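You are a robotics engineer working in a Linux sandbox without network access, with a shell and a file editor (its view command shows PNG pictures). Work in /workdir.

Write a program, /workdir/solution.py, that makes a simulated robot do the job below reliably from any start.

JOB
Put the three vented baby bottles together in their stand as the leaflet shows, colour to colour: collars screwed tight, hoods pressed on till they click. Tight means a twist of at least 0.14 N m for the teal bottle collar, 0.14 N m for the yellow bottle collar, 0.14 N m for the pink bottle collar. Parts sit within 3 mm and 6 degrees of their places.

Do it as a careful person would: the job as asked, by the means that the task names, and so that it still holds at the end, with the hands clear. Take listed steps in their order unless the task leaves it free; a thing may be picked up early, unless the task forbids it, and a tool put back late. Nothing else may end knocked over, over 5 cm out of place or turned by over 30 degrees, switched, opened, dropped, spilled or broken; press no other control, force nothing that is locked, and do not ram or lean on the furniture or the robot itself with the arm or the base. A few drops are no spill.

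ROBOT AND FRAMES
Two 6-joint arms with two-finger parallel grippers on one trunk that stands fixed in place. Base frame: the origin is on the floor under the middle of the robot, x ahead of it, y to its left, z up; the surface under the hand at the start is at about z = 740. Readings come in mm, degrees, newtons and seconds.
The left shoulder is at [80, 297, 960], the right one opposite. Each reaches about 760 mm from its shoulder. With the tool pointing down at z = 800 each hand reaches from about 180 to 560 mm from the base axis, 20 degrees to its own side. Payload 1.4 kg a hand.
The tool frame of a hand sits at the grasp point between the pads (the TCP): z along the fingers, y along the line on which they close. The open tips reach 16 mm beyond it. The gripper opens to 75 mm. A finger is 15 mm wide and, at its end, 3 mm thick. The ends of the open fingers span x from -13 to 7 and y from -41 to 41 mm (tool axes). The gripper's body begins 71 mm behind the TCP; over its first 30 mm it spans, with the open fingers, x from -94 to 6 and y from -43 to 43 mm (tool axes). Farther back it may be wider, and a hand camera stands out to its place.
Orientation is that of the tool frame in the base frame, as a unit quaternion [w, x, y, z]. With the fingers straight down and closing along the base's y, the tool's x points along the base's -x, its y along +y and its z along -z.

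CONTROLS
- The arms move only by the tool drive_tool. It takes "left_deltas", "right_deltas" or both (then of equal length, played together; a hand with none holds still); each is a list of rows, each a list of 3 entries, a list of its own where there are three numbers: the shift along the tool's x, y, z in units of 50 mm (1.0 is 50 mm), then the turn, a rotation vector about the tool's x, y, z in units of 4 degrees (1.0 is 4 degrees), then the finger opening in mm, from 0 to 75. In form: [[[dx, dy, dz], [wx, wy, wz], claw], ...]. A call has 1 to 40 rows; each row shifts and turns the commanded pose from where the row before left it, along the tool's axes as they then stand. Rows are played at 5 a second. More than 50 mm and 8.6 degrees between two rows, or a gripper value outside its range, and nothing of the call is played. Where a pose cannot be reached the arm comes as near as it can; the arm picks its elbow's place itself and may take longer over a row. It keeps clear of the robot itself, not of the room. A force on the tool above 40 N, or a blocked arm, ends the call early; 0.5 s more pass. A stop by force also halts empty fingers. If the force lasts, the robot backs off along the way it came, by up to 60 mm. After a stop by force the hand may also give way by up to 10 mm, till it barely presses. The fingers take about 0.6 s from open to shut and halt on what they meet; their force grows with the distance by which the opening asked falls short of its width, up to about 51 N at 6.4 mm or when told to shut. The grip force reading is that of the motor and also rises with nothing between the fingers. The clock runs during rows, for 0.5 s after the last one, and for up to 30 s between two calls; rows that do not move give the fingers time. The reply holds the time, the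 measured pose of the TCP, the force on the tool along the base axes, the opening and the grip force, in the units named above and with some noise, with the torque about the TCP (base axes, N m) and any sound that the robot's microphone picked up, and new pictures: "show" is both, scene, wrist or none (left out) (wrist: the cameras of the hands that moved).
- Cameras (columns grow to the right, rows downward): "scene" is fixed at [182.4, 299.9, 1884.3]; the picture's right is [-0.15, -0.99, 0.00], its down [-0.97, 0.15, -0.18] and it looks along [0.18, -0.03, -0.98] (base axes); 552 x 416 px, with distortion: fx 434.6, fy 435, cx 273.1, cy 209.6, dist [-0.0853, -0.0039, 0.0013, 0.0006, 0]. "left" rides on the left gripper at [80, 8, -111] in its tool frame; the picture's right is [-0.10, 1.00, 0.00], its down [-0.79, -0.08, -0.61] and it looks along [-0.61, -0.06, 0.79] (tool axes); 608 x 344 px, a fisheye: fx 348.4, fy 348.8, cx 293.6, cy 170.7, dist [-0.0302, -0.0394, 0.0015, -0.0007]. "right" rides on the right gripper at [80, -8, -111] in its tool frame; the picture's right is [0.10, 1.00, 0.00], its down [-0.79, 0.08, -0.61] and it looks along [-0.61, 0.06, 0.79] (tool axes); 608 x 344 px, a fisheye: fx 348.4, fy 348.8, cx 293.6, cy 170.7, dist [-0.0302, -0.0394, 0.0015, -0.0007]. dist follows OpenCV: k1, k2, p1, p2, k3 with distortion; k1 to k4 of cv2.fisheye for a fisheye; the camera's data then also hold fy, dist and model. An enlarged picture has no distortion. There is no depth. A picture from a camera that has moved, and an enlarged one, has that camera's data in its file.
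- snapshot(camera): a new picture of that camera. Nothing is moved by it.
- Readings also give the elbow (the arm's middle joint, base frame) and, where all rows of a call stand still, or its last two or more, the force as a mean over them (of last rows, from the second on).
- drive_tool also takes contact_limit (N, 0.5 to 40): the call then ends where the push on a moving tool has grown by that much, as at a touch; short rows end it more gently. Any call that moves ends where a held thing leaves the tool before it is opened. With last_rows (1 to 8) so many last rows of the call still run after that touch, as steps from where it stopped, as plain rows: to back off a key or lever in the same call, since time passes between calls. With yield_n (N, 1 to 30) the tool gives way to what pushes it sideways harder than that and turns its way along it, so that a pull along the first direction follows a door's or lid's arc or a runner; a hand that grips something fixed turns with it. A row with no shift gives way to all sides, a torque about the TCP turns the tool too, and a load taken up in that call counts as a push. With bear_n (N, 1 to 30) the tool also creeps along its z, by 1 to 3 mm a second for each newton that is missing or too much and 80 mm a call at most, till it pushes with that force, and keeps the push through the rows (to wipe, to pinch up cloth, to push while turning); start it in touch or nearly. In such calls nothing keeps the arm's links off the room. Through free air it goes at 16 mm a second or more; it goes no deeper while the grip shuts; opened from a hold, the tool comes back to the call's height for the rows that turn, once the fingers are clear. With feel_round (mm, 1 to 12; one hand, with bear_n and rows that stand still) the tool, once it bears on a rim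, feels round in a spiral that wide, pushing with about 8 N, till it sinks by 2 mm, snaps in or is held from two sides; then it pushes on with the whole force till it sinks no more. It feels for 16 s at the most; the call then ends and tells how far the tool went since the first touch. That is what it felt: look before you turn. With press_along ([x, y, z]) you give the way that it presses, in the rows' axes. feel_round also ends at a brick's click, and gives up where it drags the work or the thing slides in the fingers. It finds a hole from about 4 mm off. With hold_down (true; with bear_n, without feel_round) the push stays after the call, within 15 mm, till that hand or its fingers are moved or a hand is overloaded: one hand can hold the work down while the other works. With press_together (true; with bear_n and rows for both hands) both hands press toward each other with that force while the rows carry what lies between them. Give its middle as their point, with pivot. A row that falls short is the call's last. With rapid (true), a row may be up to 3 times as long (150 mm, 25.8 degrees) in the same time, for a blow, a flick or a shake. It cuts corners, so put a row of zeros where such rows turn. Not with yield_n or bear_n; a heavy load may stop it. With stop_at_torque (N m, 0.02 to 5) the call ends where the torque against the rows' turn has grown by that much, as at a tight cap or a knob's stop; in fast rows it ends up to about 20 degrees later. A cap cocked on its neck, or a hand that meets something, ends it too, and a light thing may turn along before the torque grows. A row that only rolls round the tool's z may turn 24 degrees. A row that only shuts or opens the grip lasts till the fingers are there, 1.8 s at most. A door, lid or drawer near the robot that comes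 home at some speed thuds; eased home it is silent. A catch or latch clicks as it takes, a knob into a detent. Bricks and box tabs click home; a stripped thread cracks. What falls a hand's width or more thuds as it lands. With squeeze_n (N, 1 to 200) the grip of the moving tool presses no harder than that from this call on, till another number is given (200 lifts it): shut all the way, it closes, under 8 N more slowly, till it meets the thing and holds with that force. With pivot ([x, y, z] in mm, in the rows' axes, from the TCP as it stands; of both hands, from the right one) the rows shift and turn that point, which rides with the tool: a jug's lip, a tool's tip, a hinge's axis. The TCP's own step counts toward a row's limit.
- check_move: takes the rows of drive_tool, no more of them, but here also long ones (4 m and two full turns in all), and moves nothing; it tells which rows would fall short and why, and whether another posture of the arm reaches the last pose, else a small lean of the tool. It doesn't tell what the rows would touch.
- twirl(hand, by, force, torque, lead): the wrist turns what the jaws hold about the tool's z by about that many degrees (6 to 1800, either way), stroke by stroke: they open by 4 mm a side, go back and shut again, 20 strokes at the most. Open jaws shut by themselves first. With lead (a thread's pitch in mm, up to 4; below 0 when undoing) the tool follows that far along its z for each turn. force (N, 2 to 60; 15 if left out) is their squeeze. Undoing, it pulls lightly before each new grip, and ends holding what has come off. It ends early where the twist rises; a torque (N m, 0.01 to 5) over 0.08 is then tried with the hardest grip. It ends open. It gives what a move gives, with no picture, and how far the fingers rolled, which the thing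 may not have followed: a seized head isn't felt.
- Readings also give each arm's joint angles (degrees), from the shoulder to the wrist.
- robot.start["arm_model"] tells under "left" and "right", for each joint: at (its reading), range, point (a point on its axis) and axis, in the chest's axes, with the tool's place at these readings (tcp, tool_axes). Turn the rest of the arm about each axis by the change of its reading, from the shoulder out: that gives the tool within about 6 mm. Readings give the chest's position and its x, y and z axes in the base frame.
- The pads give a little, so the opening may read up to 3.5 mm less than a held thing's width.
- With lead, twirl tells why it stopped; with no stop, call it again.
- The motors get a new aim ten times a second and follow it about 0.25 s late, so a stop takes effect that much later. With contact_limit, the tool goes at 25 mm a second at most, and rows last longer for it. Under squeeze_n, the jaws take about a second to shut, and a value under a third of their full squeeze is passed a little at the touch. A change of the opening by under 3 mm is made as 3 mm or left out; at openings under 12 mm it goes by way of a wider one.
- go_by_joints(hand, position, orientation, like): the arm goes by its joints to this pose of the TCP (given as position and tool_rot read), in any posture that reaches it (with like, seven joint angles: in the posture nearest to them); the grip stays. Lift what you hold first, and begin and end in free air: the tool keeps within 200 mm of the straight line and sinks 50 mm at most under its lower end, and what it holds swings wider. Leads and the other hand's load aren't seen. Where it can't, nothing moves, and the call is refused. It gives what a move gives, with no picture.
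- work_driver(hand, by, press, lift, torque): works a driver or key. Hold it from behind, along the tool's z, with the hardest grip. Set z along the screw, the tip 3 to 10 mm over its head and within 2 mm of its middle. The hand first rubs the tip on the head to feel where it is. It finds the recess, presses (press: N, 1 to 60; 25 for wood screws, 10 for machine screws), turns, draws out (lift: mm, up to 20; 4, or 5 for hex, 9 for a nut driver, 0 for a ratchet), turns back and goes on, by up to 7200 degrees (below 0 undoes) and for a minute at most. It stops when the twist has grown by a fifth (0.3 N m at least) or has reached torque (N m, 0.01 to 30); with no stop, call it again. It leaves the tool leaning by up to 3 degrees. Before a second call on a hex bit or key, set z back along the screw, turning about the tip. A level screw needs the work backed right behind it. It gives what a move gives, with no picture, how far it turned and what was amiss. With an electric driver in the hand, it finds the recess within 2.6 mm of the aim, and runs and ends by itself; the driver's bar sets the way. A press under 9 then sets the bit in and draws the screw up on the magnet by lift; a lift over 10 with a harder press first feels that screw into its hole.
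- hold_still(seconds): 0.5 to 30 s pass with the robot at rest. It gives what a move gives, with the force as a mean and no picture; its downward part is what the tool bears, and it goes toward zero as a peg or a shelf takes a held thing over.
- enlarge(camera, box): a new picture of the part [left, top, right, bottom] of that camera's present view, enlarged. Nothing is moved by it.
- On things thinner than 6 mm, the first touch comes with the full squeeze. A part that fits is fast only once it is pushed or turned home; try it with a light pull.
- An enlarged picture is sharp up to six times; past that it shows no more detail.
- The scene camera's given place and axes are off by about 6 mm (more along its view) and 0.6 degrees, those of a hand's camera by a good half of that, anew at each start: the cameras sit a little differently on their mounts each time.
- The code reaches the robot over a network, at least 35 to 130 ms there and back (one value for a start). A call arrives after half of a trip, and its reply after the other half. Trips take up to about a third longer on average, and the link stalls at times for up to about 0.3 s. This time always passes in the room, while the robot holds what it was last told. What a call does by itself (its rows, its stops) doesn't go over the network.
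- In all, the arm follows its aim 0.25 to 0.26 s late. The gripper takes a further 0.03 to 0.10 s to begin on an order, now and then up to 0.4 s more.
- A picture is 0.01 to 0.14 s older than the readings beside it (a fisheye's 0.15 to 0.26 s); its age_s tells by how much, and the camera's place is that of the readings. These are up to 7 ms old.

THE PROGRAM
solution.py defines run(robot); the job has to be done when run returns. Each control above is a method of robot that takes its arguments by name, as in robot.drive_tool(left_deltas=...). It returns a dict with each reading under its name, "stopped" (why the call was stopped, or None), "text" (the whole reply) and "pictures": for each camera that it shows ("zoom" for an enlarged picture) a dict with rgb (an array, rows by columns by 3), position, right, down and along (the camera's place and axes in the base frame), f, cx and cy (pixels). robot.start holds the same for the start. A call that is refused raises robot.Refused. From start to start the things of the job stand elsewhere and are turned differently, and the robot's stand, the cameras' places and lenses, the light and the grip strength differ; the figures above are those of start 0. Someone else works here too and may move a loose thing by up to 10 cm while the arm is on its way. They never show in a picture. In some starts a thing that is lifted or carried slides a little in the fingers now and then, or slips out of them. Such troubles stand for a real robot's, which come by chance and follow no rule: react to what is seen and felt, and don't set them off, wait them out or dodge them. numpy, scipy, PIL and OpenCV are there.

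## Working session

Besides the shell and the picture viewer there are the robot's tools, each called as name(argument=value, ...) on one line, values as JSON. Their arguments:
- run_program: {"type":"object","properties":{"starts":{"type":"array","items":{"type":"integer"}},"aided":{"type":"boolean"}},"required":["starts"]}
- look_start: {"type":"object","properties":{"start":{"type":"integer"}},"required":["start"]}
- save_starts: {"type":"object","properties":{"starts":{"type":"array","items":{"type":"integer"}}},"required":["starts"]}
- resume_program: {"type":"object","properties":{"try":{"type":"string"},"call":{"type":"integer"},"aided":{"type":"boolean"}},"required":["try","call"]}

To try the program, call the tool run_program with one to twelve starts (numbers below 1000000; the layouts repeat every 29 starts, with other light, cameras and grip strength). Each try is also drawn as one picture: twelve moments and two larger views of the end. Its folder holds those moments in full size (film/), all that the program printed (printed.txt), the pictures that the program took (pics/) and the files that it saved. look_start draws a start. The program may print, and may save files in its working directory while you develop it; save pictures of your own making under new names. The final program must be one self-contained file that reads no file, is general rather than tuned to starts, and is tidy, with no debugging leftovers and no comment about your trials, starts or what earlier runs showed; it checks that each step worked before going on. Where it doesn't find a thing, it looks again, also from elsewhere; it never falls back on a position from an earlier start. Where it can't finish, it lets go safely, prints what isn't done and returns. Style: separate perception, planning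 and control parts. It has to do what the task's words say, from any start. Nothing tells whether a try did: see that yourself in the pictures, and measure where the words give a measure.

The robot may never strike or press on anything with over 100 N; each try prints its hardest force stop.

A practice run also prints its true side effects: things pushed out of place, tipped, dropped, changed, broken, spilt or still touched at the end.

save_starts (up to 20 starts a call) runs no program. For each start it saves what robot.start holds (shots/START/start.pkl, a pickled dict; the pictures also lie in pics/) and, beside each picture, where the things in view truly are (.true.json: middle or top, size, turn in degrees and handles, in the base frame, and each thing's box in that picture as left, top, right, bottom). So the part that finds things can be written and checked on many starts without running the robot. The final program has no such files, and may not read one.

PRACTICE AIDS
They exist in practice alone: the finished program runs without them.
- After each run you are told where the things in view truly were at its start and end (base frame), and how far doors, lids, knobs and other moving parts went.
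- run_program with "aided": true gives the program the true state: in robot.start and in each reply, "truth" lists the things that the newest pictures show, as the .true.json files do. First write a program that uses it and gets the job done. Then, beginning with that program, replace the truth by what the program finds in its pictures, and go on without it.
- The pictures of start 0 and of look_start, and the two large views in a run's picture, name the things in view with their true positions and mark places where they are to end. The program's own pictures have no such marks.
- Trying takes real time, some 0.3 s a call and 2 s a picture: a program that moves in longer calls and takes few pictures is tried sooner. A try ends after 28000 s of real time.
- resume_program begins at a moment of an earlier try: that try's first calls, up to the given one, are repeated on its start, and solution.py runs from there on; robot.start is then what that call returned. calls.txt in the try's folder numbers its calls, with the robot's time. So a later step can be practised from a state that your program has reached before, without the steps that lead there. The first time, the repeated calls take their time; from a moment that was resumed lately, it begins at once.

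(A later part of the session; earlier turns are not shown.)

```bash
cd /workdir && cat src/c_finding.py src/d_atlas.py
```

```text
# ======================================================================================
# Perception, part 2: finding things by their colour and confirming them by their edges.
# ======================================================================================

COLOURS = ("teal", "yellow", "pink")
HUES = {"teal": (180, 16, 0.2), "pink": (13, 22, 0.18), "yellow": (-72, 18, 0.24)}
MATERIALS = {"bottle": "white", "capped": "white", "vent": "blue", "teat": "yellow"}
OTHER_TILTS = {"well": (), "bottle": (90, 180), "capped": (90,), "vent": (78, 180), "teat": (108,),
               "collar": (90, 180), "hood": (92, 180)}
SHOULDER = 92.0
RACK_HEIGHT = 82.0
HANGING = RACK_HEIGHT - 66.5


def ramp(values, low, high):
    return np.clip((values - low) / (high - low), 0, 1).astype(np.float32)


class Palette:
    """How well each pixel of a view matches each material, with the blue table as the white balance."""

    def __init__(self, view):
        logs = np.log(cv2.GaussianBlur(view.rgb.astype(np.float32), (0, 0), 0.7) + 8)
        chroma, light = logs[..., 0] - logs[..., 1] + 1j * (logs[..., 2] - logs[..., 1]), logs.max(2)
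        table = (np.abs(chroma - (-0.2 + 0.13j)) < 0.16) & (light > 3.7)
        if table.mean() > 0.02:
            chroma = chroma - np.median(chroma.real[table]) - 1j * np.median(chroma.imag[table]) + (-0.2 + 0.13j)
        light = light - (np.median(light[table]) if table.mean() > 0.02 else 4.6)
        self.chroma = chroma - (0.02 - 0.07j)
        depth, lit = np.abs(self.chroma), ramp(light, -1.5, -1.1)
        self.maps = {name: self.near_hue(hue, width) * ramp(depth, 0.7 * least, 1.3 * least) * lit
                     for name, (hue, width, least) in HUES.items()}
        bluish = self.near_hue(140, 14) * lit
        self.maps["blue"] = bluish * ramp(depth + 0.15 * np.clip(light, -0.4, 0.7), 0.39, 0.47)
        self.maps["table"] = bluish * ramp(depth, 0.1, 0.18) * (1 - self.maps["blue"])
        greenish = ramp((self.chroma * np.exp(130j * DEG)).real, 0.045, 0.085)
        self.maps["green"] = greenish * ramp(-depth, -0.3, -0.22) * ramp(light, -0.4, -0.1)
        self.maps["white"] = (1 - greenish) * ramp(-depth, -0.22, -0.14) * ramp(light, -0.1, 0.25)
        self.maps["paper"] = ramp(self.chroma.real, -0.1, -0.04) * ramp(light, -0.1, 0.25)

    def near_hue(self, hue, width):
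        return ramp(-np.abs(np.angle(self.chroma * np.exp(-1j * hue * DEG))), -(width + 8) * DEG, -width * DEG)


def material(body):
    return MATERIALS.get(body.kind, body.colour)


def resting(part, xy, tilt=0.0, yaw=0.0):
    """A part at rest on the table with its middle over xy and its axis tilted toward the yaw."""
    axis, lowest = UP * np.cos(tilt) + heading(yaw) * np.sin(tilt), part.shape.corners @ [-np.sin(tilt), np.cos(tilt)]
    return part.moved(np.r_[xy - axis[:2] * part.shape.height / 2, TABLE - lowest.min()], axis)


def stands(body):
    return abs(body.axis[2]) > 0.999 and not hangs(body)


def sway_of(body):
    """By how much a part may have swung or rolled."""
    return 0 if stands(body) else 4.5 * DEG


def hangs(body):
    return body.kind == "vent" and body.axis[2] > 0.9 and body.foot[2] > TABLE + 8


def colour_share(view, body, others, image):
    """How much of a body, just inside its outline, is marked in an image; None if too little of it shows."""
    edges = Edges.of(view, body, others)
    pixels = edges.pixels - edges.across * max(1.5, 2 / view.pixel_size(body.middle()))
    pixels = pixels[edges.outline & ((edges.points - body.foot) @ body.axis < SHOULDER)]
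    return float(sample(image, pixels).mean()) if len(pixels) >= 12 else None


def miscoloured(view, body, others):
    """Whether a coloured part plainly has one of the other colours."""
    return body.kind not in MATERIALS and any((colour_share(view, body, others, view.palette().maps[colour]) or 0) > 0.6
                                              for colour in besides(COLOURS, body.colour))


def blot_out(view, body, image):
    rings = heading(np.arange(0, 360, 20) * DEG) @ body.axes().T
    circles = [view.project(body.at(h) + (r + 1) * rings) for r, h in body.shape.corners]
    if (body.middle() - view.eye) @ view.axes[:, 2] > 40:
        for pair in zip(circles, circles[1:]):
            cv2.fillConvexPoly(image, cv2.convexHull(np.vstack(pair).round().astype(np.int32)), 0)


def band_colour(view, bottle, others):
    """The colour of the band round a bottle's shoulder, where the view shows it plainly."""
    out = heading(np.arange(0, 360, 8) * DEG) @ bottle.axes().T
    band, wall = bottle.at(76.8) + 26.3 * out, bottle.at(68) + 26.3 * out
    plain = view.clear(view.project(band)) & (np.linalg.norm(view.project(band) - view.project(wall), axis=1) > 3)
    plain &= (unit(view.eye - band) * out).sum(1) > 0.25
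    for screen in others:
        plain[plain] = ~screen.screens(band[plain], view.eye)
    if plain.sum() >= 5:
        chroma = view.palette().chroma
        tints = np.array([sample(np.dstack([chroma.real, chroma.imag]).astype(np.float32), view.project(points[plain]))
                          for points in (band, wall)])
        tint = np.median(tints[0] - tints[1], axis=0) @ [1, 1j]
        for colour in COLOURS:
            if abs(tint) > 0.12 and abs(np.angle(tint * np.exp(-1j * HUES[colour][0] * DEG))) < 28 * DEG:
                return colour
    return None


class Slab:
    """A flat rectangle, given by its middle and its two half sides."""

    def __init__(self, middle, first, second):
        self.frame = np.array([middle, first, second], float)

    def placed(self, xy, yaw):
        middle, first, second = self.frame @ rot_z(yaw).T
        return Slab(middle + [*xy, TABLE], first, second)

    def points(self, spacing):
        a, b = (np.linspace(-1, 1, int(2 * np.linalg.norm(side) / spacing) + 2) for side in self.frame[1:])
        return np.array([(1, *pair) for pair in itertools.product(a, b)]) @ self.frame

    def coordinates(self, points):
        middle, first, second = self.frame
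        return (points - middle) @ np.linalg.inv([first, second, unit(np.cross(first, second))])

    def screens(self, points, eye):
        near, far = self.coordinates(points), self.coordinates(eye)
        crossing = near + (far - near) * near[:, 2:] / (near[:, 2:] - far[2] + 1e-9)
        return (near[:, 2] * far[2] < 0) & (np.abs(crossing[:, :2]) < 1).all(1)


RACK = [Slab((0, 0, RACK_HEIGHT), (25, 0, 0), (0, 89, 0)), Slab((0, 0, 3), (39, 0, 0), (0, 90, 0)),
        Slab((0, 88, 42), (25, 0, 0), (0, 0, 40)), Slab((0, -88, 42), (25, 0, 0), (0, 0, 40))]
LEAFLET = [Slab((72, 0, 130), (72, 0, 130), (0, 210, 0)), Slab((75, 0, 2), (75, 0, 0), (0, 210, 0))]


class Plan:
    """Views redrawn as seen from above, in layers at different heights over the table."""

    CELL = 3.0
    LOW, HIGH, BORDER = np.array([135.0, -600.0]), np.array([850.0, 800.0]), 30

    def __init__(self, views):
        self.views, self.layers = views, {}
        self.maps = [{name: image.copy() for name, image in view.palette().maps.items()} for view in views]
        steps = (np.arange(low, high, self.CELL) for low, high in zip(self.LOW, self.HIGH))
        self.cells = np.stack(np.meshgrid(*steps, indexing="ij"), -1)
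        self.inner = ((self.cells > self.LOW + self.BORDER) & (self.cells < self.HIGH - self.BORDER)).all(-1)

    def layer(self, height, name=None):
        """In how many views each cell shows this material, or without a name shows at all."""
        if height not in self.layers:
            points = np.dstack([self.cells, np.full(self.cells.shape[:2], TABLE + height)])
            pixels = [view.project(points) for view in self.views]
            self.layers[height] = [(p, view.clear(p) & ((points - view.eye) @ view.axes[:, 2] > 20))
                                   for view, p in zip(self.views, pixels)]
        if (height, name) not in self.layers:
            self.layers[height, name] = sum(shown * (np.float32(1) if name is None else sample(maps[name], p))
                                            for maps, (p, shown) in zip(self.maps, self.layers[height]))
        return self.layers[height, name]

    def grid(self, radius):
        steps = np.arange(-int(radius / self.CELL), int(radius / self.CELL) + 1) * self.CELL
        return np.stack(np.meshgrid(steps, steps, indexing="ij"), -1)

    def overlap(self, height, name, stencil):
        return cv2.filter2D(self.layer(height, name), -1, stencil.astype(np.float32), borderType=cv2.BORDER_CONSTANT)

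    def likeness(self, body):
        """How much each cell looks as if this body, given with its middle over the origin, stood there."""
        grid = self.grid(np.hypot(body.shape.radius, np.hypot(*body.axis[:2]) * body.shape.height / 2) + 10)
        merit, shown, cells = 0, 0, 1e-9
        for height in range(8, 108, 10):
            inside = body.shape.contains((np.dstack([grid, np.full(grid.shape[:2], TABLE + height)]) - body.foot)
                                         @ body.axes()).astype(np.uint8)
            if inside.any():
                halo = cv2.dilate(inside, np.ones((7, 7))) - cv2.dilate(inside, np.ones((3, 3)))
                merit += self.overlap(height, material(body), inside - 0.6 * halo * (inside.sum() / halo.sum()))
                shown += self.overlap(height, None, inside)
                cells += inside.sum()
        return merit / np.maximum(shown, 0.7 * cells)

    def fixture(self, expected, ruled_out=()):
        """The best place and yaw for patches (height, material, x, y, half depth, half width), and its merit."""
        grid, best = self.grid(max(patch[5] for patch in expected) + 45), (0, None, None)

        def share(yaw, height, name, x, y, *half):
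            stencil = (np.abs(grid @ rot_z(yaw)[:2, :2] - (x, y)) < half).all(-1)
            return self.overlap(height, name, stencil) / (self.overlap(height, None, stencil) + 0.2 * stencil.sum())

        for yaw in np.arange(-40, 40.1, 2.5) * DEG:
            merit = np.prod([share(yaw, *patch) for patch in expected]
                            + [1 - 0.7 * share(yaw, *patch) for patch in ruled_out], axis=0)
            best = max(best, (merit.max(), self.cells.reshape(-1, 2)[merit.argmax()], yaw), key=lambda found: found[0])
        return best


def find_fixtures(views):
    """The slabs of the drying rack and of the leaflet on its easel."""
    plan = Plan(views)
    rack = plan.fixture([(RACK_HEIGHT, "green", 0, 0, 25, 89), (3, "green", 0, 0, 39, 90)])
    face = [(0, "paper", 14, 0, 14, 205), (0, "table", -10, 0, 10, 205), (120, "paper", 66, 0, 20, 205)]
    ends = [patch for s in (-1, 1) for patch in ((0, "table", 16, s * 198, 14, 12), (40, "table", 30, s * 198, 14, 12),
                                                 (0, "paper", 8, s * 230, 8, 15))]
    leaflet = plan.fixture(face, ends)
    return [[slab.placed(*found[1:]) for slab in slabs] if found[0] > 0.08 else []
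            for slabs, found in ((RACK, rack), (LEAFLET, leaflet))]


def confirm(view, guess, others):
    """Fits a guessed part to the view; returns how well its whole outline is borne out, and the part."""
    edges = Edges.of(view, guess, others)
    if edges.outline.sum() < 14:
        return 0, guess
    steps = np.arange(-6, 6.1, min(1.5, 1.5 * view.pixel_size(guess.foot)))
    shifts = np.array(list(itertools.product(steps, steps, [0])))
    moves = view.project(guess.middle() + shifts) - view.project(guess.middle())
    guess = guess.moved(guess.foot + shifts[edges.evidence(view, edges.pixels + moves[:, None]).argmax()])
    fit = Fit(view, guess, others, (4, 4, 0.5), sway_of(guess))
    return fit.quality * min(1, 0.25 + fit.shown), fit.body


def seek(view, guess, others, turns, shifts, spread, pivot, squash=np.eye(3)):
    """The best fit of a part that may be off its guess by one of the turns (about its pivot) and one of the shifts."""
    def fitted(body):
        return Fit(view, body, others, spread, 4 * DEG, pivot=pivot, squash=squash)

    best, guesses = fitted(guess), []
    if best.quality < 0.75:
        for vector in turns:
            axis = turn(vector) @ guess.axis
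            turned = guess.moved(guess.at(pivot) - pivot * axis, axis)
            edges = Edges.of(view, turned, others, 8, squash=squash)
            if len(edges) >= 10:
                merits = edges.evidence(view, view.project(edges.points + shifts[:, None]))
                guesses.append((merits.max(), turned.moved(turned.foot + shifts[merits.argmax()])))
    for _, body in sorted(guesses, key=lambda pair: -pair[0])[:4]:
        best = max(best, fitted(body), key=lambda fit: fit.quality + 0.1 * (fit is best))
    return best


def clash(a, b):
    """Whether two parts would take up the same room."""
    spans = [np.array([body.at(h) for h in np.linspace(0.2, 0.8, 4) * body.shape.height]) for body in (a, b)]
    nearest = np.linalg.norm((spans[0][:, None] - spans[1])[..., :2], axis=2).min()
    return nearest < 0.7 * max(a.shape.radius, b.shape.radius) + 6


def overlap_in(view, a, b):
    """Whether two parts would cover much the same pixels of a view."""
    heads = [view.project(body.at(75) if body.kind == "vent" else body.middle()) for body in (a, b)]
    return np.linalg.norm(heads[0] - heads[1]) * view.pixel_size(a.foot) < max(a.shape.radius, b.shape.radius)


def has_support(body, slabs):
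    """Whether a part is on the table, or else has the rack's top under its head."""
    return not hangs(body) or any(np.linalg.norm(slab.points(4) - body.at(67), axis=1).min() < 19 for slab in slabs[:1])


def likely_places(plan, part, toppled):
    """Ways in which a part could be at rest, in the order in which the colours speak for them."""
    models = [resting(part, (0, 0))]
    if part.kind == "vent":
        models.append(models[0].moved(models[0].foot + HANGING * UP))
    if toppled:
        models += [resting(part, (0, 0), tilt * DEG, yaw * DEG) for tilt in OTHER_TILTS[part.kind]
                   for yaw in (range(0, 360, 15) if tilt < 180 else [0])]
    guesses = []
    for model in models:
        merit = cv2.GaussianBlur(plan.likeness(model), (0, 0), 0.7)
        peaks = (merit == cv2.dilate(merit, np.ones((9, 9)))) & (merit > 0.25) & plan.inner
        guesses += [(m, model.moved(model.foot + [*xy, 0])) for m, xy in zip(merit[peaks], plan.cells[peaks])]
    return [guess for _, guess in sorted(guesses, key=lambda pair: -pair[0])]


def find_parts(plan, wanted, known, slabs, toppled=False):
    """Parts like the wanted ones that a view shows besides the known ones, with their merits."""
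    view, maps, found, parts = plan.views[0], plan.maps[0], [], {}
    for body in known:
        blot_out(view, body, maps[material(body)])
    for part in wanted:
        guesses = (guess for guess in likely_places(plan, part, toppled)
                   if has_support(guess, slabs) and not any(clash(guess, body) for body in known))
        count = 40 if toppled else 6 if part.colour else 16
        found += [confirm(view, guess, known + slabs) for guess in itertools.islice(guesses, count)]
    for merit, body in sorted(found, key=lambda pair: -pair[0] - 0.1 * hangs(pair[1])):
        if merit > 0.62 and not any(clash(body, other) for other in (*parts, *known)):
            if (colour_share(view, body, [*parts, *known, *slabs], maps[material(body)]) or 0) > 0.55:
                parts[body] = merit
                blot_out(view, body, maps[material(body)])
    return parts


# ======================================================================================
# Perception, part 3: one filter for the errors of arms and cameras and the parts' places.
# ======================================================================================

def besides(things, *excluded):
    return [thing for thing in things if thing not in excluded]


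def register(view, bodies, screens, doubt, prior):
    """Corrects the pose of a view by the bodies in it; doubt is the angle by which they may seem off."""
    def all_edges(spacing):
        found = [Edges.of(view, body, besides(screens, body), spacing) for body in bodies]
        return Edges.joined([edges.only(edges.outline) for edges in found])

    if doubt > 0.35 * DEG:
        edges = all_edges(5)
        if len(edges) < 10:
            return
        edges = edges.only(np.unique(np.linspace(0, len(edges) - 1, 250).astype(int)))
        best, sweep = (0, view.axes), np.arange(-20, 21) * 0.4 * DEG
        sweep = sweep[np.abs(sweep) <= 3 * doubt]
        for roll in sweep[np.abs(np.arange(len(sweep)) - len(sweep) // 2) % 4 == 0]:
            turns = np.array(list(itertools.product(sweep, sweep, [roll])))
            choices = view.axes @ Rotation.from_rotvec(turns).as_matrix()
            merits = edges.evidence(view, view.project_own((edges.points - view.eye) @ choices))
            best = max(best, (merits.max(), choices[merits.argmax()]), key=lambda choice: choice[0])
        view.axes = best[1]
    total = np.zeros(6)
    for reach in (10, 8, 6, 4, 3, 2) if doubt > 0.7 * DEG else (4, 2):
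        edges = all_edges(6)
        if len(edges) < 10:
            return
        step, _ = robust_step(view.leverage(edges), *edges.match(view, reach), reach / 3, 4 * prior, -total)
        view.shift(step)
        total += step


class Atlas:
    """A Kalman filter over the scene camera's error, both arms' errors and the foot of every known part."""

    COLUMNS = {"scene": np.arange(6), "left": np.arange(6, 33), "right": np.arange(33, 60)}
    JITTER = np.diag(np.r_[np.full(3, 0.3), np.full(3, 0.1 * DEG)] ** 2)
    DRIFT = np.r_[np.array([0.03, 0.03, 0.03, 0.05, 0.05, 0.05]) * DEG, np.zeros(21)]

    def __init__(self):
        self.models = {side: ArmModel(side) for side in SIDES}
        self.state = np.r_[np.zeros(6), ArmModel.EXPECTED, ArmModel.EXPECTED]
        self.covariance = np.diag(np.r_[7, 7, 9, np.full(3, 0.6 * DEG), ArmModel.SPREAD, ArmModel.SPREAD] ** 2)
        self.bodies = []

    def columns(self, body):
        return 60 + 3 * self.bodies.index(body) + np.arange(3)

    def add(self, body, spread=(30, 30, 0.3)):
        self.bodies.append(body)
        self.state = np.r_[self.state, body.foot]
        self.covariance = np.pad(self.covariance, (0, 3))
        self.loosen(body, spread)

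    def remove(self, body):
        columns = self.columns(body)
        self.state = np.delete(self.state, columns)
        self.covariance = np.delete(np.delete(self.covariance, columns, 0), columns, 1)
        self.bodies.remove(body)

    def loosen(self, body, spread):
        columns = self.columns(body)
        self.covariance[columns, columns] += np.square(spread)

    def adopt(self, state, covariance):
        self.state, self.covariance = state, (covariance + covariance.T) / 2
        for side, model in self.models.items():
            model.errors = state[self.COLUMNS[side]]
        for body, foot in zip(self.bodies, state[60:].reshape(-1, 3)):
            body.foot = foot.copy()

    def learn_mount(self, side, picture, gap):
        """Takes the hand camera's place on its gripper from the outline of the open fingers."""
        model, view, columns = self.models[side], View(picture), self.COLUMNS[side][ArmModel.MOUNT]
        view.eye, view.axes = model.mount()
        information = fit_mount(view, gap)
        seen = np.r_[view.eye - model.nominal_mount[0], turn_of(view.axes @ model.nominal_mount[1].T)]
        noise = 4 * np.linalg.inv(information + 1e-4 * np.eye(6)) + self.JITTER
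        gain = self.covariance[:, columns] @ np.linalg.inv(self.covariance[np.ix_(columns, columns)] + noise)
        self.adopt(self.state + gain @ (seen - self.state[columns]), self.covariance - gain @ self.covariance[columns])

    def sight_lines(self, camera, bodies, state):
        """The bodies' middles in a camera's axes, and how they follow the state and the camera's pose."""
        columns = self.COLUMNS[camera.name]
        eye, axes = camera.pose(state[columns])
        nudged = [camera.pose(state[columns] + 1e-5 * e) for e in np.eye(len(columns))]
        by_errors = np.array([np.r_[e - eye, turn_of(a @ axes.T)] for e, a in nudged]).T / 1e-5
        rays = np.array([state[self.columns(body)] + body.middle() - body.foot - eye for body in bodies])
        by_pose = np.vstack([axes.T @ np.hstack([-np.eye(3), np.cross(np.eye(3), ray)]) for ray in rays])
        by_state = np.zeros((len(by_pose), len(state)))
        by_state[:, columns] = by_pose @ by_errors
        for k, body in enumerate(bodies):
            by_state[3 * k:3 * k + 3, self.columns(body)] = axes.T
        return (rays @ axes).ravel(), by_state, by_pose, by_errors

    def landmarks(self, view):
        shown = [body for body in self.bodies if view.shows(view.project(body.middle()), -15)
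                 and (body.middle() - view.eye) @ view.axes[:, 2] > 40]
        return sorted(shown, key=lambda body: np.linalg.norm(body.middle() - view.eye))

    def orient(self, view, camera, screens):
        """Finds the pose of a new view from the known parts in it."""
        columns, bodies = self.COLUMNS[camera.name], self.landmarks(view)[:12]
        if camera.name in SIDES:
            self.covariance[columns, columns] += self.DRIFT ** 2
        if bodies:
            rays, by_state, _, by_errors = self.sight_lines(camera, bodies, self.state)
            spreads = np.diag(by_state @ self.covariance @ by_state.T).reshape(-1, 3)[:, :2].mean(1)
            doubt = np.median(np.sqrt(spreads) / np.linalg.norm(rays.reshape(-1, 3), axis=1))
            prior = by_errors @ self.covariance[np.ix_(columns, columns)] @ by_errors.T + 9 * self.JITTER
            register(view, bodies, screens, doubt, np.linalg.inv(prior))

    def learn(self, view, camera, screens, most=None, among=None):
        """Updates everything from an oriented view; returns the parts that it shows where they were thought."""
        fits = {body: Fit(view, body, besides(screens, body), sway=sway_of(body), reaches=(4, 2, 1.5))
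                for body in self.landmarks(view)[:most] if among is None or body in among}
        bodies = [body for body, fit in fits.items() if fit.quality > 0.55 and fit.count >= 14]
        while bodies:
            seen = np.ravel([(fits[body].body.middle() - view.eye) @ view.axes for body in bodies])
            noise = block_diag(*(view.axes.T @ fits[body].scatter(view) @ view.axes for body in bodies))
            state = self.state
            for _ in range(2):
                rays, by_state, by_pose, _ = self.sight_lines(camera, bodies, state)
                surprise = seen - rays + by_state @ (state - self.state)
                weight = np.linalg.inv(by_state @ self.covariance @ by_state.T
                                       + by_pose @ self.JITTER @ by_pose.T + noise)
                gain = self.covariance @ by_state.T @ weight
                state = self.state + gain @ surprise
            pulls = (weight @ surprise).reshape(-1, 3)
            oddness = [pull @ np.linalg.solve(weight[3 * k:3 * k + 3, 3 * k:3 * k + 3], pull)
                       for k, pull in enumerate(pulls)]
            if max(oddness) < 25:
                self.adopt(state, self.covariance - gain @ by_state @ self.covariance)
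                break
            del bodies[int(np.argmax(oddness))]
        view.eye, view.axes = camera.pose(self.state[self.COLUMNS[camera.name]])
        return bodies


class SceneCamera:
    name = "scene"

    def __init__(self, view):
        self.eye, self.axes = view.eye, view.axes

    def pose(self, errors):
        return self.eye + errors[:3], turn(errors[3:]) @ self.axes


class HandCamera:
    def __init__(self, side, q, slack):
        self.name, self.q, self.slack, self.model = side, q, slack, ArmModel(side)

    def pose(self, errors):
        self.model.errors = errors
        return self.model.camera(self.q, self.slack)
```

```bash
cd /workdir && cat src/e_eyes.py src/f_planning.py
```

```text
# ======================================================================================
# Perception, part 4: taking pictures and keeping track of every part.
# ======================================================================================

INVENTORY = [(kind, colour) for kind in ("well", "collar", "hood") for colour in COLOURS] \
    + [(kind, None) for kind in ("bottle", "vent", "teat")] * 3

Handling = collections.namedtuple("Handling", "grip width least squeeze seat entry narrow mouth slack capture")
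Handling.__doc__ = """How a part is held and where it goes.

grip, width: the height at which it is pinched and its width there; least: the narrowest gap that still holds it;
squeeze: the force on it (N); seat: the height of its foot in the stand;
entry: how far above that it is clear of what lies below; narrow: how far above that the close fit begins;
mouth: the height on the part of the rim that enters that fit; slack: how much too high it may seem and be home;
capture: from how far aside it slips home by itself when it is let go or pressed.
"""
HANDLING = {"bottle": Handling(64.0, 52.0, 35, 25, 8.0, 24.0, 22.0, 0.0, 5.0, 0),
            "vent": Handling(86.2, 14.0, 4, 15, 44.0, 72.0, 4.0, 68.0, 1.8, 0),
            "teat": Handling(10.5, 30.4, 16, 8, 118.0, 13.0, 2.5, 0.0, 1.8, 1.3),
            "collar": Handling(9.5, 49.0, 35, 25, 109.0, 49.0, 8.0, 0.0, 3.0, 0),
            "capped": Handling(105.5, 49.0, 35, 35, 8.0, 24.0, 22.0, 0.0, 5.0, 0),
            "hood": Handling(13.0, 50.5, 35, 30, 120.0, 38.0, 3.0, 0.0, 2.0, 2.3)}
RESTS_ON = {"bottle": None, "vent": "bottle", "teat": "vent", "collar": "teat", "capped": None, "hood": "capped"}

Sighting = collections.namedtuple("Sighting", "misfit part")


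def top_of(well):
    return well.stack[-1].kind if well.stack else None


def takes(well, part):
    """Whether a part is the one that goes into a well next."""
    return part.kind != "well" and part.colour in (None, well.colour) and RESTS_ON[part.kind] == top_of(well)


def misfit(part, seat, squeezed=False):
    """How badly a part sits on its seat; under 1 is good. In the fingers it may hover a little above it."""
    how = HANDLING[part.kind]
    above, aside = (part.at(how.mouth) - seat.at(how.mouth))[2], flat_distance(part.at(how.mouth), seat.foot)
    slack = 4.2 if squeezed and aside < how.capture else how.slack
    return max(above / slack, aside / 3.5, angle_between(part.axis, UP) / ((4.5 if squeezed else 3.8) * DEG))


def pinched_at(held):
    """The height at which a part, given in the tool's frame, is between the fingertips."""
    return (PINCH - held.foot) @ held.axis


def at_likely_distance(seen, expected, height, eye):
    """A picture tells distance poorly: a part seen near its expected place is drawn toward it along the ray."""
    ray, off = unit(seen.at(height) - eye), seen.at(height) - expected.at(height)
    weights, trust = np.array([0.8, 0.8, 2.0]) ** -2, 1.6 ** -2
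    step = -(off * weights) @ ray / ((ray * weights) @ ray + trust)
    return seen.moved(seen.foot + step * ray) if (off + step * ray) ** 2 @ weights + trust * step ** 2 < 8 else seen


class Eyes:
    """Knows what is where: the loose parts and wells (in the atlas), what the wells hold, and the fixtures."""

    def __init__(self, robot, arms, atlas):
        self.robot, self.arms, self.atlas = robot, arms, atlas
        self.stacks = {colour: [] for colour in COLOURS}
        self.inventory = list(INVENTORY)
        self.slabs, self.merits, self.confirmed = [], {}, []

    def known(self, kind, colour=None):
        """The loose parts or wells of a kind, the surest first."""
        bodies = [body for body in self.atlas.bodies if body.kind == kind and colour in (None, body.colour)]
        return sorted(bodies, key=lambda body: -self.merits[body])

    def well(self, colour):
        return next(iter(self.known("well", colour)), None)

    def held(self):
        return [arm.held.carried(*arm.pose()) for arm in self.arms.values() if arm.held]

    def stacked(self):
        return [part for well in self.known("well") for part in well.contents()]

    def things(self):
        return self.atlas.bodies + self.stacked() + self.slabs

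    def note(self, body, merit=1.0, spread=(30, 30, 0.3)):
        if body.kind == "well":
            body.stack = self.stacks[body.colour]
        self.atlas.add(body, spread)
        self.merits[body] = merit

    def doubt(self, bodies):
        """Has these parts count as missing, so that the next views are searched for them."""
        self.merits.update({body: 0.5 for body in bodies if body in self.merits})

    def forget(self, body):
        if body in self.merits:
            self.atlas.remove(body)
            del self.merits[body]

    def patterns(self, entries):
        return [Body(kind, colour, np.zeros(3), stack=self.stacks[colour] if kind == "well" else ())
                for kind, colour in dict.fromkeys(entries)]

    def missing(self):
        """Patterns of the parts that haven't been seen in one place at least twice."""
        present = [body for body in self.atlas.bodies if self.merits[body] > 1]
        present += [part for stack in self.stacks.values() for part in stack] + self.held()
        return self.patterns((kind, colour) for kind, colour in self.inventory if self.inventory.count((kind, colour))
                             > sum(body.kind == kind and colour in (None, body.colour) for body in present))

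    def unite(self, colour):
        """From now on a bottle and what is screwed onto it count as one part."""
        for entry in (("bottle", None), ("vent", None), ("teat", None), ("collar", colour)):
            self.inventory.remove(entry)
        self.inventory.append(("capped", colour))
        self.stacks[colour][:] = [Body("capped", colour, self.stacks[colour][0].foot)]

    def scene_view(self):
        """The scene camera's picture of the table, put together from enlarged tiles."""
        whole = View(self.robot.start["pictures"]["scene"])
        corners = whole.project(list(itertools.product((150, 480, 820), (-550, 100, 750), (TABLE, TABLE + 120))))
        low, high = np.maximum(corners.min(0), 0), np.minimum(corners.max(0), whole.size)
        cuts = [np.linspace(a, b, int((b - a) / 220) + 2) for a, b in zip(low, high)]
        boxes = [np.clip([left - 8, top - 8, right + 8, bottom + 8], 0, np.tile(whole.size, 2))
                 for left, right in zip(cuts[0], cuts[0][1:]) for top, bottom in zip(cuts[1], cuts[1][1:])]
        view = View(mosaic([self.robot.enlarge(camera="scene", box=box.astype(int).tolist())["pictures"]["zoom"]
                            for box in boxes]))
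        return view, SceneCamera(view)

    def hand_view(self, arm, calibrate):
        picture = self.robot.snapshot(camera=arm.side)["pictures"][arm.side]
        if calibrate:
            self.atlas.learn_mount(arm.side, picture, arm.gap)
        return View(picture), HandCamera(arm.side, arm.q, arm.slack)

    def look(self, arm=None, survey=False, toppled=False):
        """Takes a picture with a hand's camera or the scene's and brings the knowledge up to date by it."""
        view, camera = self.hand_view(arm, survey) if arm else self.scene_view()
        view.eye, view.axes = camera.pose(self.atlas.state[Atlas.COLUMNS[camera.name]])
        if arm:
            hide_fingers(view, *arm.pose(), arm.gap)
        self.atlas.orient(view, camera, self.things() + self.held())
        self.confirmed = self.review(view, camera, 10 if arm and not survey else 30)
        wanted = self.patterns(self.inventory) if survey else self.missing()
        if wanted:
            self.discover(view, camera, wanted, toppled)
        if toppled:
            self.search_seats(view)
        return view

    def review(self, view, camera, most):
        """Learns from the parts that are where they were, and forgets those where the bare table shows."""
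        screens = self.things() + self.held()
        confirmed = self.atlas.learn(view, camera, screens, most)
        for body in self.atlas.landmarks(view):
            others = besides(screens, body)
            if body in confirmed and not miscoloured(view, body, others):
                self.merits[body] += 1
                if body.kind == "bottle":
                    body.colour = band_colour(view, body, others) or body.colour
            elif body in confirmed or (colour_share(view, body, others, view.palette().maps["table"]) or 0) > 0.7:
                self.forget(body)
        return [body for body in confirmed if body in self.merits]

    def discover(self, view, camera, wanted, toppled):
        """Searches a view for parts; a find takes the place of a like part that wasn't confirmed in that spot."""
        doubtful = besides(self.atlas.landmarks(view), *self.confirmed)
        known = besides(self.atlas.bodies, *doubtful) + self.stacked() + self.held()
        found, new = find_parts(Plan([view]), wanted, known, self.slabs, toppled), []
        for body, merit in found.items():
            rivals = [other for other in doubtful if other in self.merits and material(other) == material(body)
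                      and overlap_in(view, body, other)]
            if any(self.merits[rival] > 2.5 for rival in rivals) or any(
                    clash(body, other) for other in besides(self.atlas.bodies, *rivals)):
                continue
            if body.kind == "bottle":
                body.colour = band_colour(view, body, known + besides(found, body))
            for rival in rivals:
                self.forget(rival)
                if rival.kind == body.kind and body.colour in (None, rival.colour):
                    rival.foot, rival.axis, body = body.foot, body.axis, rival
            self.note(body, merit, (30, 30, 0.3 if stands(body) else 2))
            new.append(body)
        self.confirmed += self.atlas.learn(view, camera, self.things() + self.held(), among=new)

    def screens(self, part):
        """All things but the one that stands for this part."""
        return [thing for thing in self.things() + self.held() if not (
            isinstance(thing, Body) and thing.kind == part.kind and np.allclose(thing.foot, part.foot, atol=9))]

    def locate(self, view, guess, sway=0.0, spread=(3, 3, 2)):
        """A close measurement of a part that is about where it is thought to be, or None if it doesn't show there."""
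        others = self.screens(guess)
        near, far = (Fit(view, start, others, spread, sway) for start in (guess, confirm(view, guess, others)[1]))
        fit = far if far.quality > near.quality + 0.1 else near
        return fit.body if fit.quality > 0.5 and fit.count >= 25 else None

    def seat(self, view, well, part):
        """Where a part belongs in a well, going by the bottle under it where the view shows that."""
        base = well.contents()[0] if well.stack and part.kind not in ("bottle", "capped") else well
        seen = self.locate(view, base, spread=(1.5, 1.5, 1)) or base
        return part.moved(seen.at(HANDLING[part.kind].seat - (base.foot - well.foot)[2]), UP)

    def find_on_seat(self, view, seat):
        """The part that is on a seat, askew or not, or None."""
        others = self.screens(seat)
        turns = [np.zeros(3)] + [tilt * DEG * heading(k * 45 * DEG) for tilt in (9, 18) for k in range(8)]
        shifts = np.array(list(itertools.product((-4, -2, 0, 2, 4), (-4, -2, 0, 2, 4), np.arange(-4, 13, 1.5))))
        fit = seek(view, seat, others, turns, shifts, (2, 2, 3), HANDLING[seat.kind].mouth)
        coloured = (colour_share(view, fit.body, others, view.palette().maps[material(seat)]) or 0) > 0.5
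        return fit.body if fit.quality > (0.55 if coloured else 0.75) and fit.count >= 25 else None

    def audit(self, view, well):
        """The top part in a well as a view shows it and how badly it sits, or None if it doesn't show."""
        seat = self.seat(view, well, well.stack[-1])
        seen = self.find_on_seat(view, seat)
        return seen and Sighting(misfit(seen, seat), seen)

    def collar_height(self, view, well):
        """How high over the well's foot a view shows the collar's foot; infinite if it doesn't show."""
        bottle, *_, collar = well.contents()
        bottle, collar = self.locate(view, bottle), self.locate(view, collar.moved(collar.at(-3)), 2 * DEG)
        return well.stack[0].foot[2] + (collar.foot - bottle.foot)[2] if bottle and collar else np.inf

    def search_seats(self, view):
        """Notes as loose any missing part that has dropped onto its seat."""
        for well, part in itertools.product(self.known("well"), self.missing()):
            if takes(well, part):
                seen = self.find_on_seat(view, self.seat(view, well, part))
                if seen and not any(body.kind == seen.kind and clash(body, seen) for body in self.atlas.bodies):
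                    self.note(seen, 0.9, (2, 2, 2))

    def refit_held(self, view, arm):
        """Measures how a part sits in the fingers, where it may have slid or swung; tells whether it shows there."""
        tcp, axes = arm.pose()
        known, across = arm.held.carried(tcp, axes), axes[:, 1]
        pivot = pinched_at(arm.held)
        give = max(1 - arm.gap / HANDLING["teat"].width, 0) * (known.kind == "teat")
        shifts = np.arange(-6, 12.1)[:, None, None] * -UP + np.array([-2, 0, 2])[:, None] * np.cross(across, UP)
        fit = seek(view, known, self.things(), np.arange(-50, 51, 5)[:, None] * DEG * across, shifts.reshape(-1, 3),
                   (1, 1, 2), pivot, np.eye(3) - give * np.outer(across, across))
        if fit.quality > 0.5:
            arm.held = at_likely_distance(fit.body, arm.taken.carried(tcp, axes), pivot, view.eye).within(tcp, axes)
        return fit.quality > 0.33


# ======================================================================================
# Planning: how to hold each part, which arm takes it, and the ways between the things.
# ======================================================================================

class Setback(Exception):
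    """A step did not work out; the job looks again and retries it."""


LEANS = np.array([-30, -20, -10, 0, 8, 15, 22, 28, 34, 40, 45, 49, 52, 55, 64]) * DEG
SIDE_LEANS = np.array([-150, -135, -120, -105, -90, -75, -60, -45, 78, 90, 105, 120, 135, 150]) * DEG
APPROACH = 75.0
HEADROOM = 14.0
PARKED = {"left": np.array([65, -35, 130, 70, 0, 0]) * DEG, "right": np.array([-12, -35, 130, 70, 0, 0]) * DEG}
WAITING = {"left": np.array([25, -12, 108, 72, 0, 0]) * DEG, "right": np.array([-5, -12, 108, 72, 0, 0]) * DEG}
LOOKOUTS = {"left": np.array([(-20, -10, 110, 76, 0, -20), (-32, 10, 82, 76, -10, -40), (-10, 20, 70, 70, 0, -15),
                              (-8, 10, 82, 76, 0, -40), (2, 20, 72, 76, 10, 5), (20, 18, 80, 62, 0, -40)]) * DEG,
            "right": np.array([(40, -10, 102, 76, 0, 40), (30, 20, 72, 76, -10, 0), (0, 10, 90, 70, 0, -40),
                               (-10, -10, 110, 76, 10, -20)]) * DEG}
< truncated lines 266-297 >
... range(0, 360, 45)]


def centred(held):
    """A part in the tool's frame, once the closing fingers have brought it square and to their middle."""
    height, axis = pinched_at(held), unit(held.axis * [1, 0, 1])
    return held.moved(held.at(height) * [1, 0, 1] - height * axis, axis)


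def carrying(held, place, axes, spins=0.0):
    """The tool's pose nearest to these axes that has the held part at a place, then spun round the part's axis."""
    frame = place.axes()
    axes = frame @ rot_z(spins) @ frame.T @ swing(axes @ held.axis, place.axis) @ axes
    return place.foot - axes @ held.foot, axes


def way_out(place, axes):
    """The shift that takes a part clear of the table, of what it sits in or of what it lies under."""
    if place.kind == "vent" and abs(place.axis[2]) < 0.9:
        return HEADROOM * UP - axes[..., 2] * [90, 90, 8]
    if place.foot[2] < TABLE + 4 or place.axis[2] < 0.9:
        return HEADROOM * UP - 20 * axes[..., 2]
    return (HEADROOM + HANDLING[place.kind].entry) * UP


def filled(corners, spacing):
    """Points on all lines between the corners of a convex body."""
    share = np.linspace(0, 1, 40)[:, None, None, None]
    points = (corners[:, None] * share + corners * (1 - share)).reshape(-1, 3)
    return points[np.unique(np.round(points / spacing), axis=0, return_index=True)[1]]


def box(low, high):
    return np.array(list(itertools.product(*zip(low, high))), float)


@functools.lru_cache(maxsize=None)
def hand_points(side, opening):
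    """Points on the fingers, the gripper's body and its camera, in the tool's frame."""
    finger = np.vstack([filled(piece, spacing) for piece, spacing in zip(FINGER_PIECES, (3, 9, 22))])
    fingers = [(finger + [0, opening / 2, 0]) * [1, sign, 1] for sign in (-1, 1)]
    body = filled(box((-74, -30, -230), (-14, 30, -90)), 30)
    bracket = np.linspace((0, 0, -125), (87, -8 * SIDES[side], -124), 10)
    camera = bracket[-1] + filled(box([-12] * 3, [12] * 3), 12) @ rot_y(38 * DEG)
    return np.vstack([*fingers, body, camera, bracket])


def strain(q):
    """How awkward postures are: near a joint's limit, with the wrist far round or the elbow almost straight."""
    margin = freedom(q)
    cost = (8 * DEG / np.maximum(margin, DEG)) ** 2 + (q[..., 4] / (45 * DEG)) ** 2 + (q[..., 5] / (110 * DEG)) ** 2
    cost += (np.maximum(58 * DEG - q[..., 2], 0) / (10 * DEG)) ** 2
    return np.where(margin > 2.5 * DEG, cost, np.inf)


class Terrain:
    """How high things stand over each spot of the table, grown by several margins."""

    CELL, CORNER, SIZE = 2.0, np.array([60.0, -700.0]), np.array([440, 780])
    MARGINS = np.array([0, 2, 4, 7, 11, 16, 24])
    PENALTIES = np.array([300, 50, 16, 6, 2.2, 0.8, 0.25, 0])

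    def __init__(self, points, wall):
        heights = np.zeros(self.SIZE, np.float32)
        np.maximum.at(heights, self.cells(points), points[:, 2])
        x, y = self.CORNER[:, None, None] + self.CELL * np.indices(self.SIZE)
        heights[(x < 165) & (np.abs(y) < 425)] = 895
        heights[np.hypot(x - 60, np.abs(y) - 300) < 62] = 1010
        heights[(y < wall) | (x > 900) | (x > 790) & (y < -280)] = 1200
        discs = (cv2.getStructuringElement(cv2.MORPH_ELLIPSE, (m // 2 * 2 + 1,) * 2) for m in self.MARGINS)
        self.levels = np.dstack([cv2.dilate(heights, disc) + m for disc, m in zip(discs, self.MARGINS.tolist())])

    def cells(self, points):
        index = np.clip(((points[..., :2] - self.CORNER) / self.CELL + 0.5).astype(int), 0, self.SIZE - 1)
        return index[..., 0], index[..., 1]

    def crowding(self, points, table_weights=1.0):
        """A cost for each set of points that grows as it nears something."""
        kept = (points[..., 2:] > self.levels[self.cells(points)]).all(-2).sum(-1)
        over_table = np.searchsorted(self.MARGINS, ((points[..., 2] - TABLE + 3) * table_weights - 3).min(-1))
        return self.PENALTIES[np.minimum(kept, over_table)]

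    def cost(self, cloud, tcps, axes):
        """The crowding of points in a tool's frame at some poses; the fingertips may brush the table."""
        return self.crowding(tcps[..., None, :] + cloud @ axes.swapaxes(-1, -2), 1 + 11 * ramp(cloud[:, 2], -30, 0))

    def sight_cost(self, eyes, point):
        """A cost for each eye whose line of sight to a point is cut."""
        lines = point + unit(eyes - point)[..., None, :] * np.arange(45, 260, 6)[:, None]
        return np.minimum(self.crowding(lines, 9.0), 20) / 4


class Planner:
    """Chooses grips, stopovers and routes from what the eyes know."""

    RAISE = np.array([0, -1, 0, 0.8, 0, 0]) * DEG
    SPINS = np.arange(360, 0, -6) * DEG
    DIRECT, AWKWARD, HOPELESS = 22.0, 70.0, 200.0

    def __init__(self, eyes, arms):
        self.eyes, self.arms, self.wall = eyes, arms, -470.0

    def terrain(self, without=None, more=()):
        """The terrain of all things but a part itself and those on one plumb line with it."""
        bodies = self.eyes.atlas.bodies + self.eyes.stacked()
        self.wall = min([self.wall] + [body.foot[1] - 110 for body in bodies if self.eyes.merits.get(body, 0) > 2])
        ring = heading(np.arange(0, 360, 3) * DEG)
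        plates = [well.at(8) + radius * ring for well in self.eyes.known("well") for radius in (36, 45)]
        bodies = [body for body in bodies if without is None or flat_distance(body.middle(), without.middle()) > 12]
        return Terrain(np.vstack([np.zeros((1, 3)), *plates, *more]
                                 + [thing.points(2.5) for thing in bodies + self.eyes.slabs]), self.wall)

    def cloud(self, arm):
        hand = hand_points(arm.side, round(arm.gap))
        return np.vstack([hand, arm.held.points(8)]) if arm.held else hand

    def spin_costs(self, side, held, place, terrain, and_ways=True):
        """The cost of holding a part at a place at each spin, and of the ways to and from there."""
        model, cloud = self.arms[side].model, hand_points(side, opening_for(place))
        tcps, axes = carrying(held, place, np.eye(3), self.SPINS)
        poses = np.array([tcps + way_out(place, axes)] + [tcps - k * APPROACH * axes[..., 2] for k in (0, 0.4, 1)]
                         if and_ways else [tcps])
        costs = strain(model.joints(poses, axes)).max(0)
        if place.kind == "hood" and place.foot[2] > TABLE + 100:
            costs += 25 * ramp(angle_between(held.axis, -UP), 38 * DEG, 55 * DEG)  # a leaning wrist can't press hard
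        fit = np.isfinite(costs)
        if fit.any():
            costs[fit] += terrain.cost(cloud, poses[:, fit], axes[fit]).max(0)
            costs[fit] += terrain.sight_cost(poses[-1, fit] + axes[fit] @ model.mount()[0], place.at(pinched_at(held)))
            if abs(place.axis[2]) < 0.9:
                costs[fit] += terrain.cost(held.points(8), poses[0, fit], axes[fit])
        return costs, axes

    def stance(self, side, held, place, terrain=None):
        """The least cost of having a held part at a place, and the tool's axes for it."""
        costs, axes = self.spin_costs(side, held, place, terrain or self.terrain(place))
        return costs.min(), axes[costs.argmin()]

    def grips(self, place, terrain=None, ways=holds):
        """For each arm and each way to hold it, the cost of having a part at this place."""
        terrain = terrain or self.terrain(place)
        return np.array([[self.stance(side, held, place, terrain)[0] for held in ways(place)] for side in SIDES])

    def move(self, part, costs, spot=None, ways=holds):
        """The best of the grips that have these costs."""
        costs = costs + (((LEANS - 12 * DEG) / (25 * DEG)) ** 2 if ways is holds else 5)
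        arm, way = np.unravel_index(costs.argmin(), costs.shape)
        return Move(costs.min(), list(SIDES)[arm], part, ways(part)[way], spot)

    def free_spots(self, part, terrain, count):
        """Upright places for a part on free table, the roomiest and most central first."""
        spots = np.array(list(itertools.product(range(270, 531, 20), range(-240, 461, 20), [TABLE])))
        costs = np.hypot(spots[:, 0] - 370, spots[:, 1] * 0.6) / 50
        for radius, height, weight in ((28, 1, 1), (50, 1, 0.01), (75, 50, 0.01), (110, 60, 0.005)):
            disc = np.vstack([heading(np.arange(24) * 15 * DEG) * radius * k for k in (1, 0.5)])
            costs += weight * terrain.crowding(spots[:, None] + disc + height * UP, 99.0)
        chosen = []
        for spot in spots[np.argsort(costs)]:
            if len(chosen) < count and all(flat_distance(spot, other.foot) > 45 for other in chosen):
                chosen.append(part.moved(spot, UP))
        return chosen

    def best_move(self, errands):
        """The best first move for any of the errands (part, seat, added cost) and its seat; by stopovers if need be."""
        grips = functools.lru_cache(maxsize=None)(self.grips)
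        choices = [(self.move(part, grips(part) + grips(seat) + extra), seat) for part, seat, extra in errands]
        part, seat, extra = min(errands, key=lambda errand: grips(errand[0]).min() + grips(errand[1]).min() + errand[2])
        terrain = self.terrain(part)

        def best():
            return min(choices, key=lambda choice: choice[0].cost)

        def onward(spot):
            return self.move(spot, grips(spot, terrain) + grips(seat)).cost + extra + 6

        if best()[0].cost > self.DIRECT:
            choices += [(self.move(part, grips(part) + grips(spot, terrain) + onward(spot), spot), seat)
                        for spot in self.free_spots(part, terrain, 6)]
        if best()[0].cost > self.AWKWARD:
            for spot in self.free_spots(part, terrain, 3):
                for laid in ways_to_lie(spot):
                    stood_up = self.move(laid, grips(laid, terrain) + grips(spot, terrain)).cost + onward(spot) + 15
                    rest = min(onward(laid), stood_up) + 15
                    for ways in (holds, side_holds) if rest < best()[0].cost else ():
                        costs = grips(part, terrain, ways) + grips(laid, terrain, ways) + rest
                        choices.append((self.move(part, costs, laid, ways), seat))
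        return best()

    def stopover(self, arm):
        """A place on the table for the part in an arm's hand: upright if that can be done."""
        terrain = self.terrain()
        spots = self.free_spots(arm.held, terrain, 14)
        return min(spots + ways_to_lie(spots[0]),
                   key=lambda spot: self.stance(arm.side, arm.held, spot, terrain)[0] + 50 * (not stands(spot)))

    def stroke(self, side, held, place, terrain):
        """The widest clockwise turn round a part's axis: its cost, the tool's axes at its start, and its angle."""
        costs, axes = self.spin_costs(side, held, place, terrain, and_ways=False)
        best = (np.inf, axes[0], 0)
        for steps in (25, 20, 16, 13, 10, 8, 6, 4):
            worst = np.max([np.roll(costs, -k) for k in range(steps + 1)], axis=0) + 60 / steps
            best = min(best, (worst.min(), axes[worst.argmin()], steps * 6 * DEG), key=lambda choice: choice[0])
        return best

    def screwing(self, collar):
        """The arm, the grip, the first axes and the angle of the strokes that run a collar down in the stand."""
        terrain, choices = self.terrain(collar), []
        for side, lean in itertools.product(SIDES, LEANS[LEANS > 0]):
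            held = in_hand(collar, lean)
            cost, axes, angle = self.stroke(side, held, collar, terrain)
            choices.append((cost + ((lean - 14 * DEG) / (15 * DEG)) ** 2, side, held, axes, angle))
        best = min(choices, key=lambda choice: choice[0])
        if best[0] > self.HOPELESS:
            raise Setback(f"no way to turn the {collar}")
        return best[1:]

    def meeting(self, arm, helper):
        """Where an arm holds a bottle out: the place, the arm's axes and stroke, and its helper's grip and axes."""
        terrain, choices, s = self.terrain(), [], SIDES[arm.side]
        held = in_hand(arm.held, 90 * DEG, 32)
        for x, y, z, bearing, tilt in itertools.product((340, 390), (20, 70), (900, 940, 980), (55, 80), (50, 65)):
            axis = UP * np.cos(tilt * DEG) - heading(s * bearing * DEG) * np.sin(tilt * DEG)
            place = arm.held.moved(np.array([x, -s * y, z]) - axis * HANDLING["capped"].grip, axis)
            cost, axes, angle = self.stroke(arm.side, arm.held, place, terrain)
            costs, helper_axes = self.spin_costs(helper.side, held, place, terrain)
            cost += costs.min() + 3 * terrain.crowding(place.points(8) - 12 * UP) + z / 60
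            choices.append((cost, place, axes, angle, held, helper_axes[costs.argmin()]))
        return min(choices, key=lambda choice: choice[0])[1:]

    def vantages(self, arm, body, near):
        """Postures near a given one from which a hand's camera sees a part from several sides, the best first."""
        point = body.at(0.7 * body.shape.height)
        bearing = np.arctan2(*(point - arm_base(arm.side))[1::-1])
        turns, leans, aside, far = np.array(list(itertools.product(
            np.arange(-60, 61, 20) * DEG, np.arange(-25, 46, 14) * DEG, (-0.36, 0.36) if arm.held else (0,),
            (260, 320, 400)))).T
        axes = tool_axes(bearing + turns, leans)
        rays = np.einsum("nij,nj->ni", axes, unit(np.c_[np.full(len(far), -0.42), aside, np.ones(len(far))]))
        eyes = point - far[:, None] * rays
        tcps = eyes - axes @ arm.model.mount()[0]
        q, terrain, chosen = arm.model.joints(tcps, axes), self.terrain(), []
        costs = (strain(q) + np.nan_to_num(np.abs(q - near).max(1)) + leans ** 2 + far / 80
                 + np.maximum(900 - tcps[:, 2], 0) / 8 + 3 * terrain.cost(self.cloud(arm), tcps - 15 * UP, axes)
                 + 2 * self.terrain(body).sight_cost(eyes, point))
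        while len(chosen) < 3 and costs.min() < 100:
            chosen.append(q[costs.argmin()])
            costs = costs + 30 * ramp(rays @ rays[costs.argmin()], np.cos(35 * DEG), 1)
        return chosen

    def route(self, arm, goal, more=()):
        """A path of joint angles to a goal that rises over whatever is in the way."""
        if not freedom(goal) > 0:
            raise Setback("a place is out of reach")
        paths = []
        for first, last in itertools.product((0, 4, 9, 15, 23), repeat=2):
            corners = np.clip([arm.q, arm.q + first * self.RAISE, goal + last * self.RAISE, goal],
                              JOINT_LOW, JOINT_HIGH)
            legs = np.vstack([np.linspace(a, b, n) for a, b, n in zip(corners, corners[1:], (6, 24, 6))])
            paths.append(np.vstack([(legs[:-2] + legs[1:-1] + legs[2:]) / 3, goal]))
        tcps, axes = arm.model.tool(np.array(paths))
        crowding = self.terrain(more=more).cost(self.cloud(arm), tcps - 10 * UP, axes)
        steps = np.linalg.norm(np.diff(tcps, axis=1, prepend=tcps[:, :1]), axis=2)
        return paths[(steps * (1 + 6 * crowding)).sum(1).argmin()]
```

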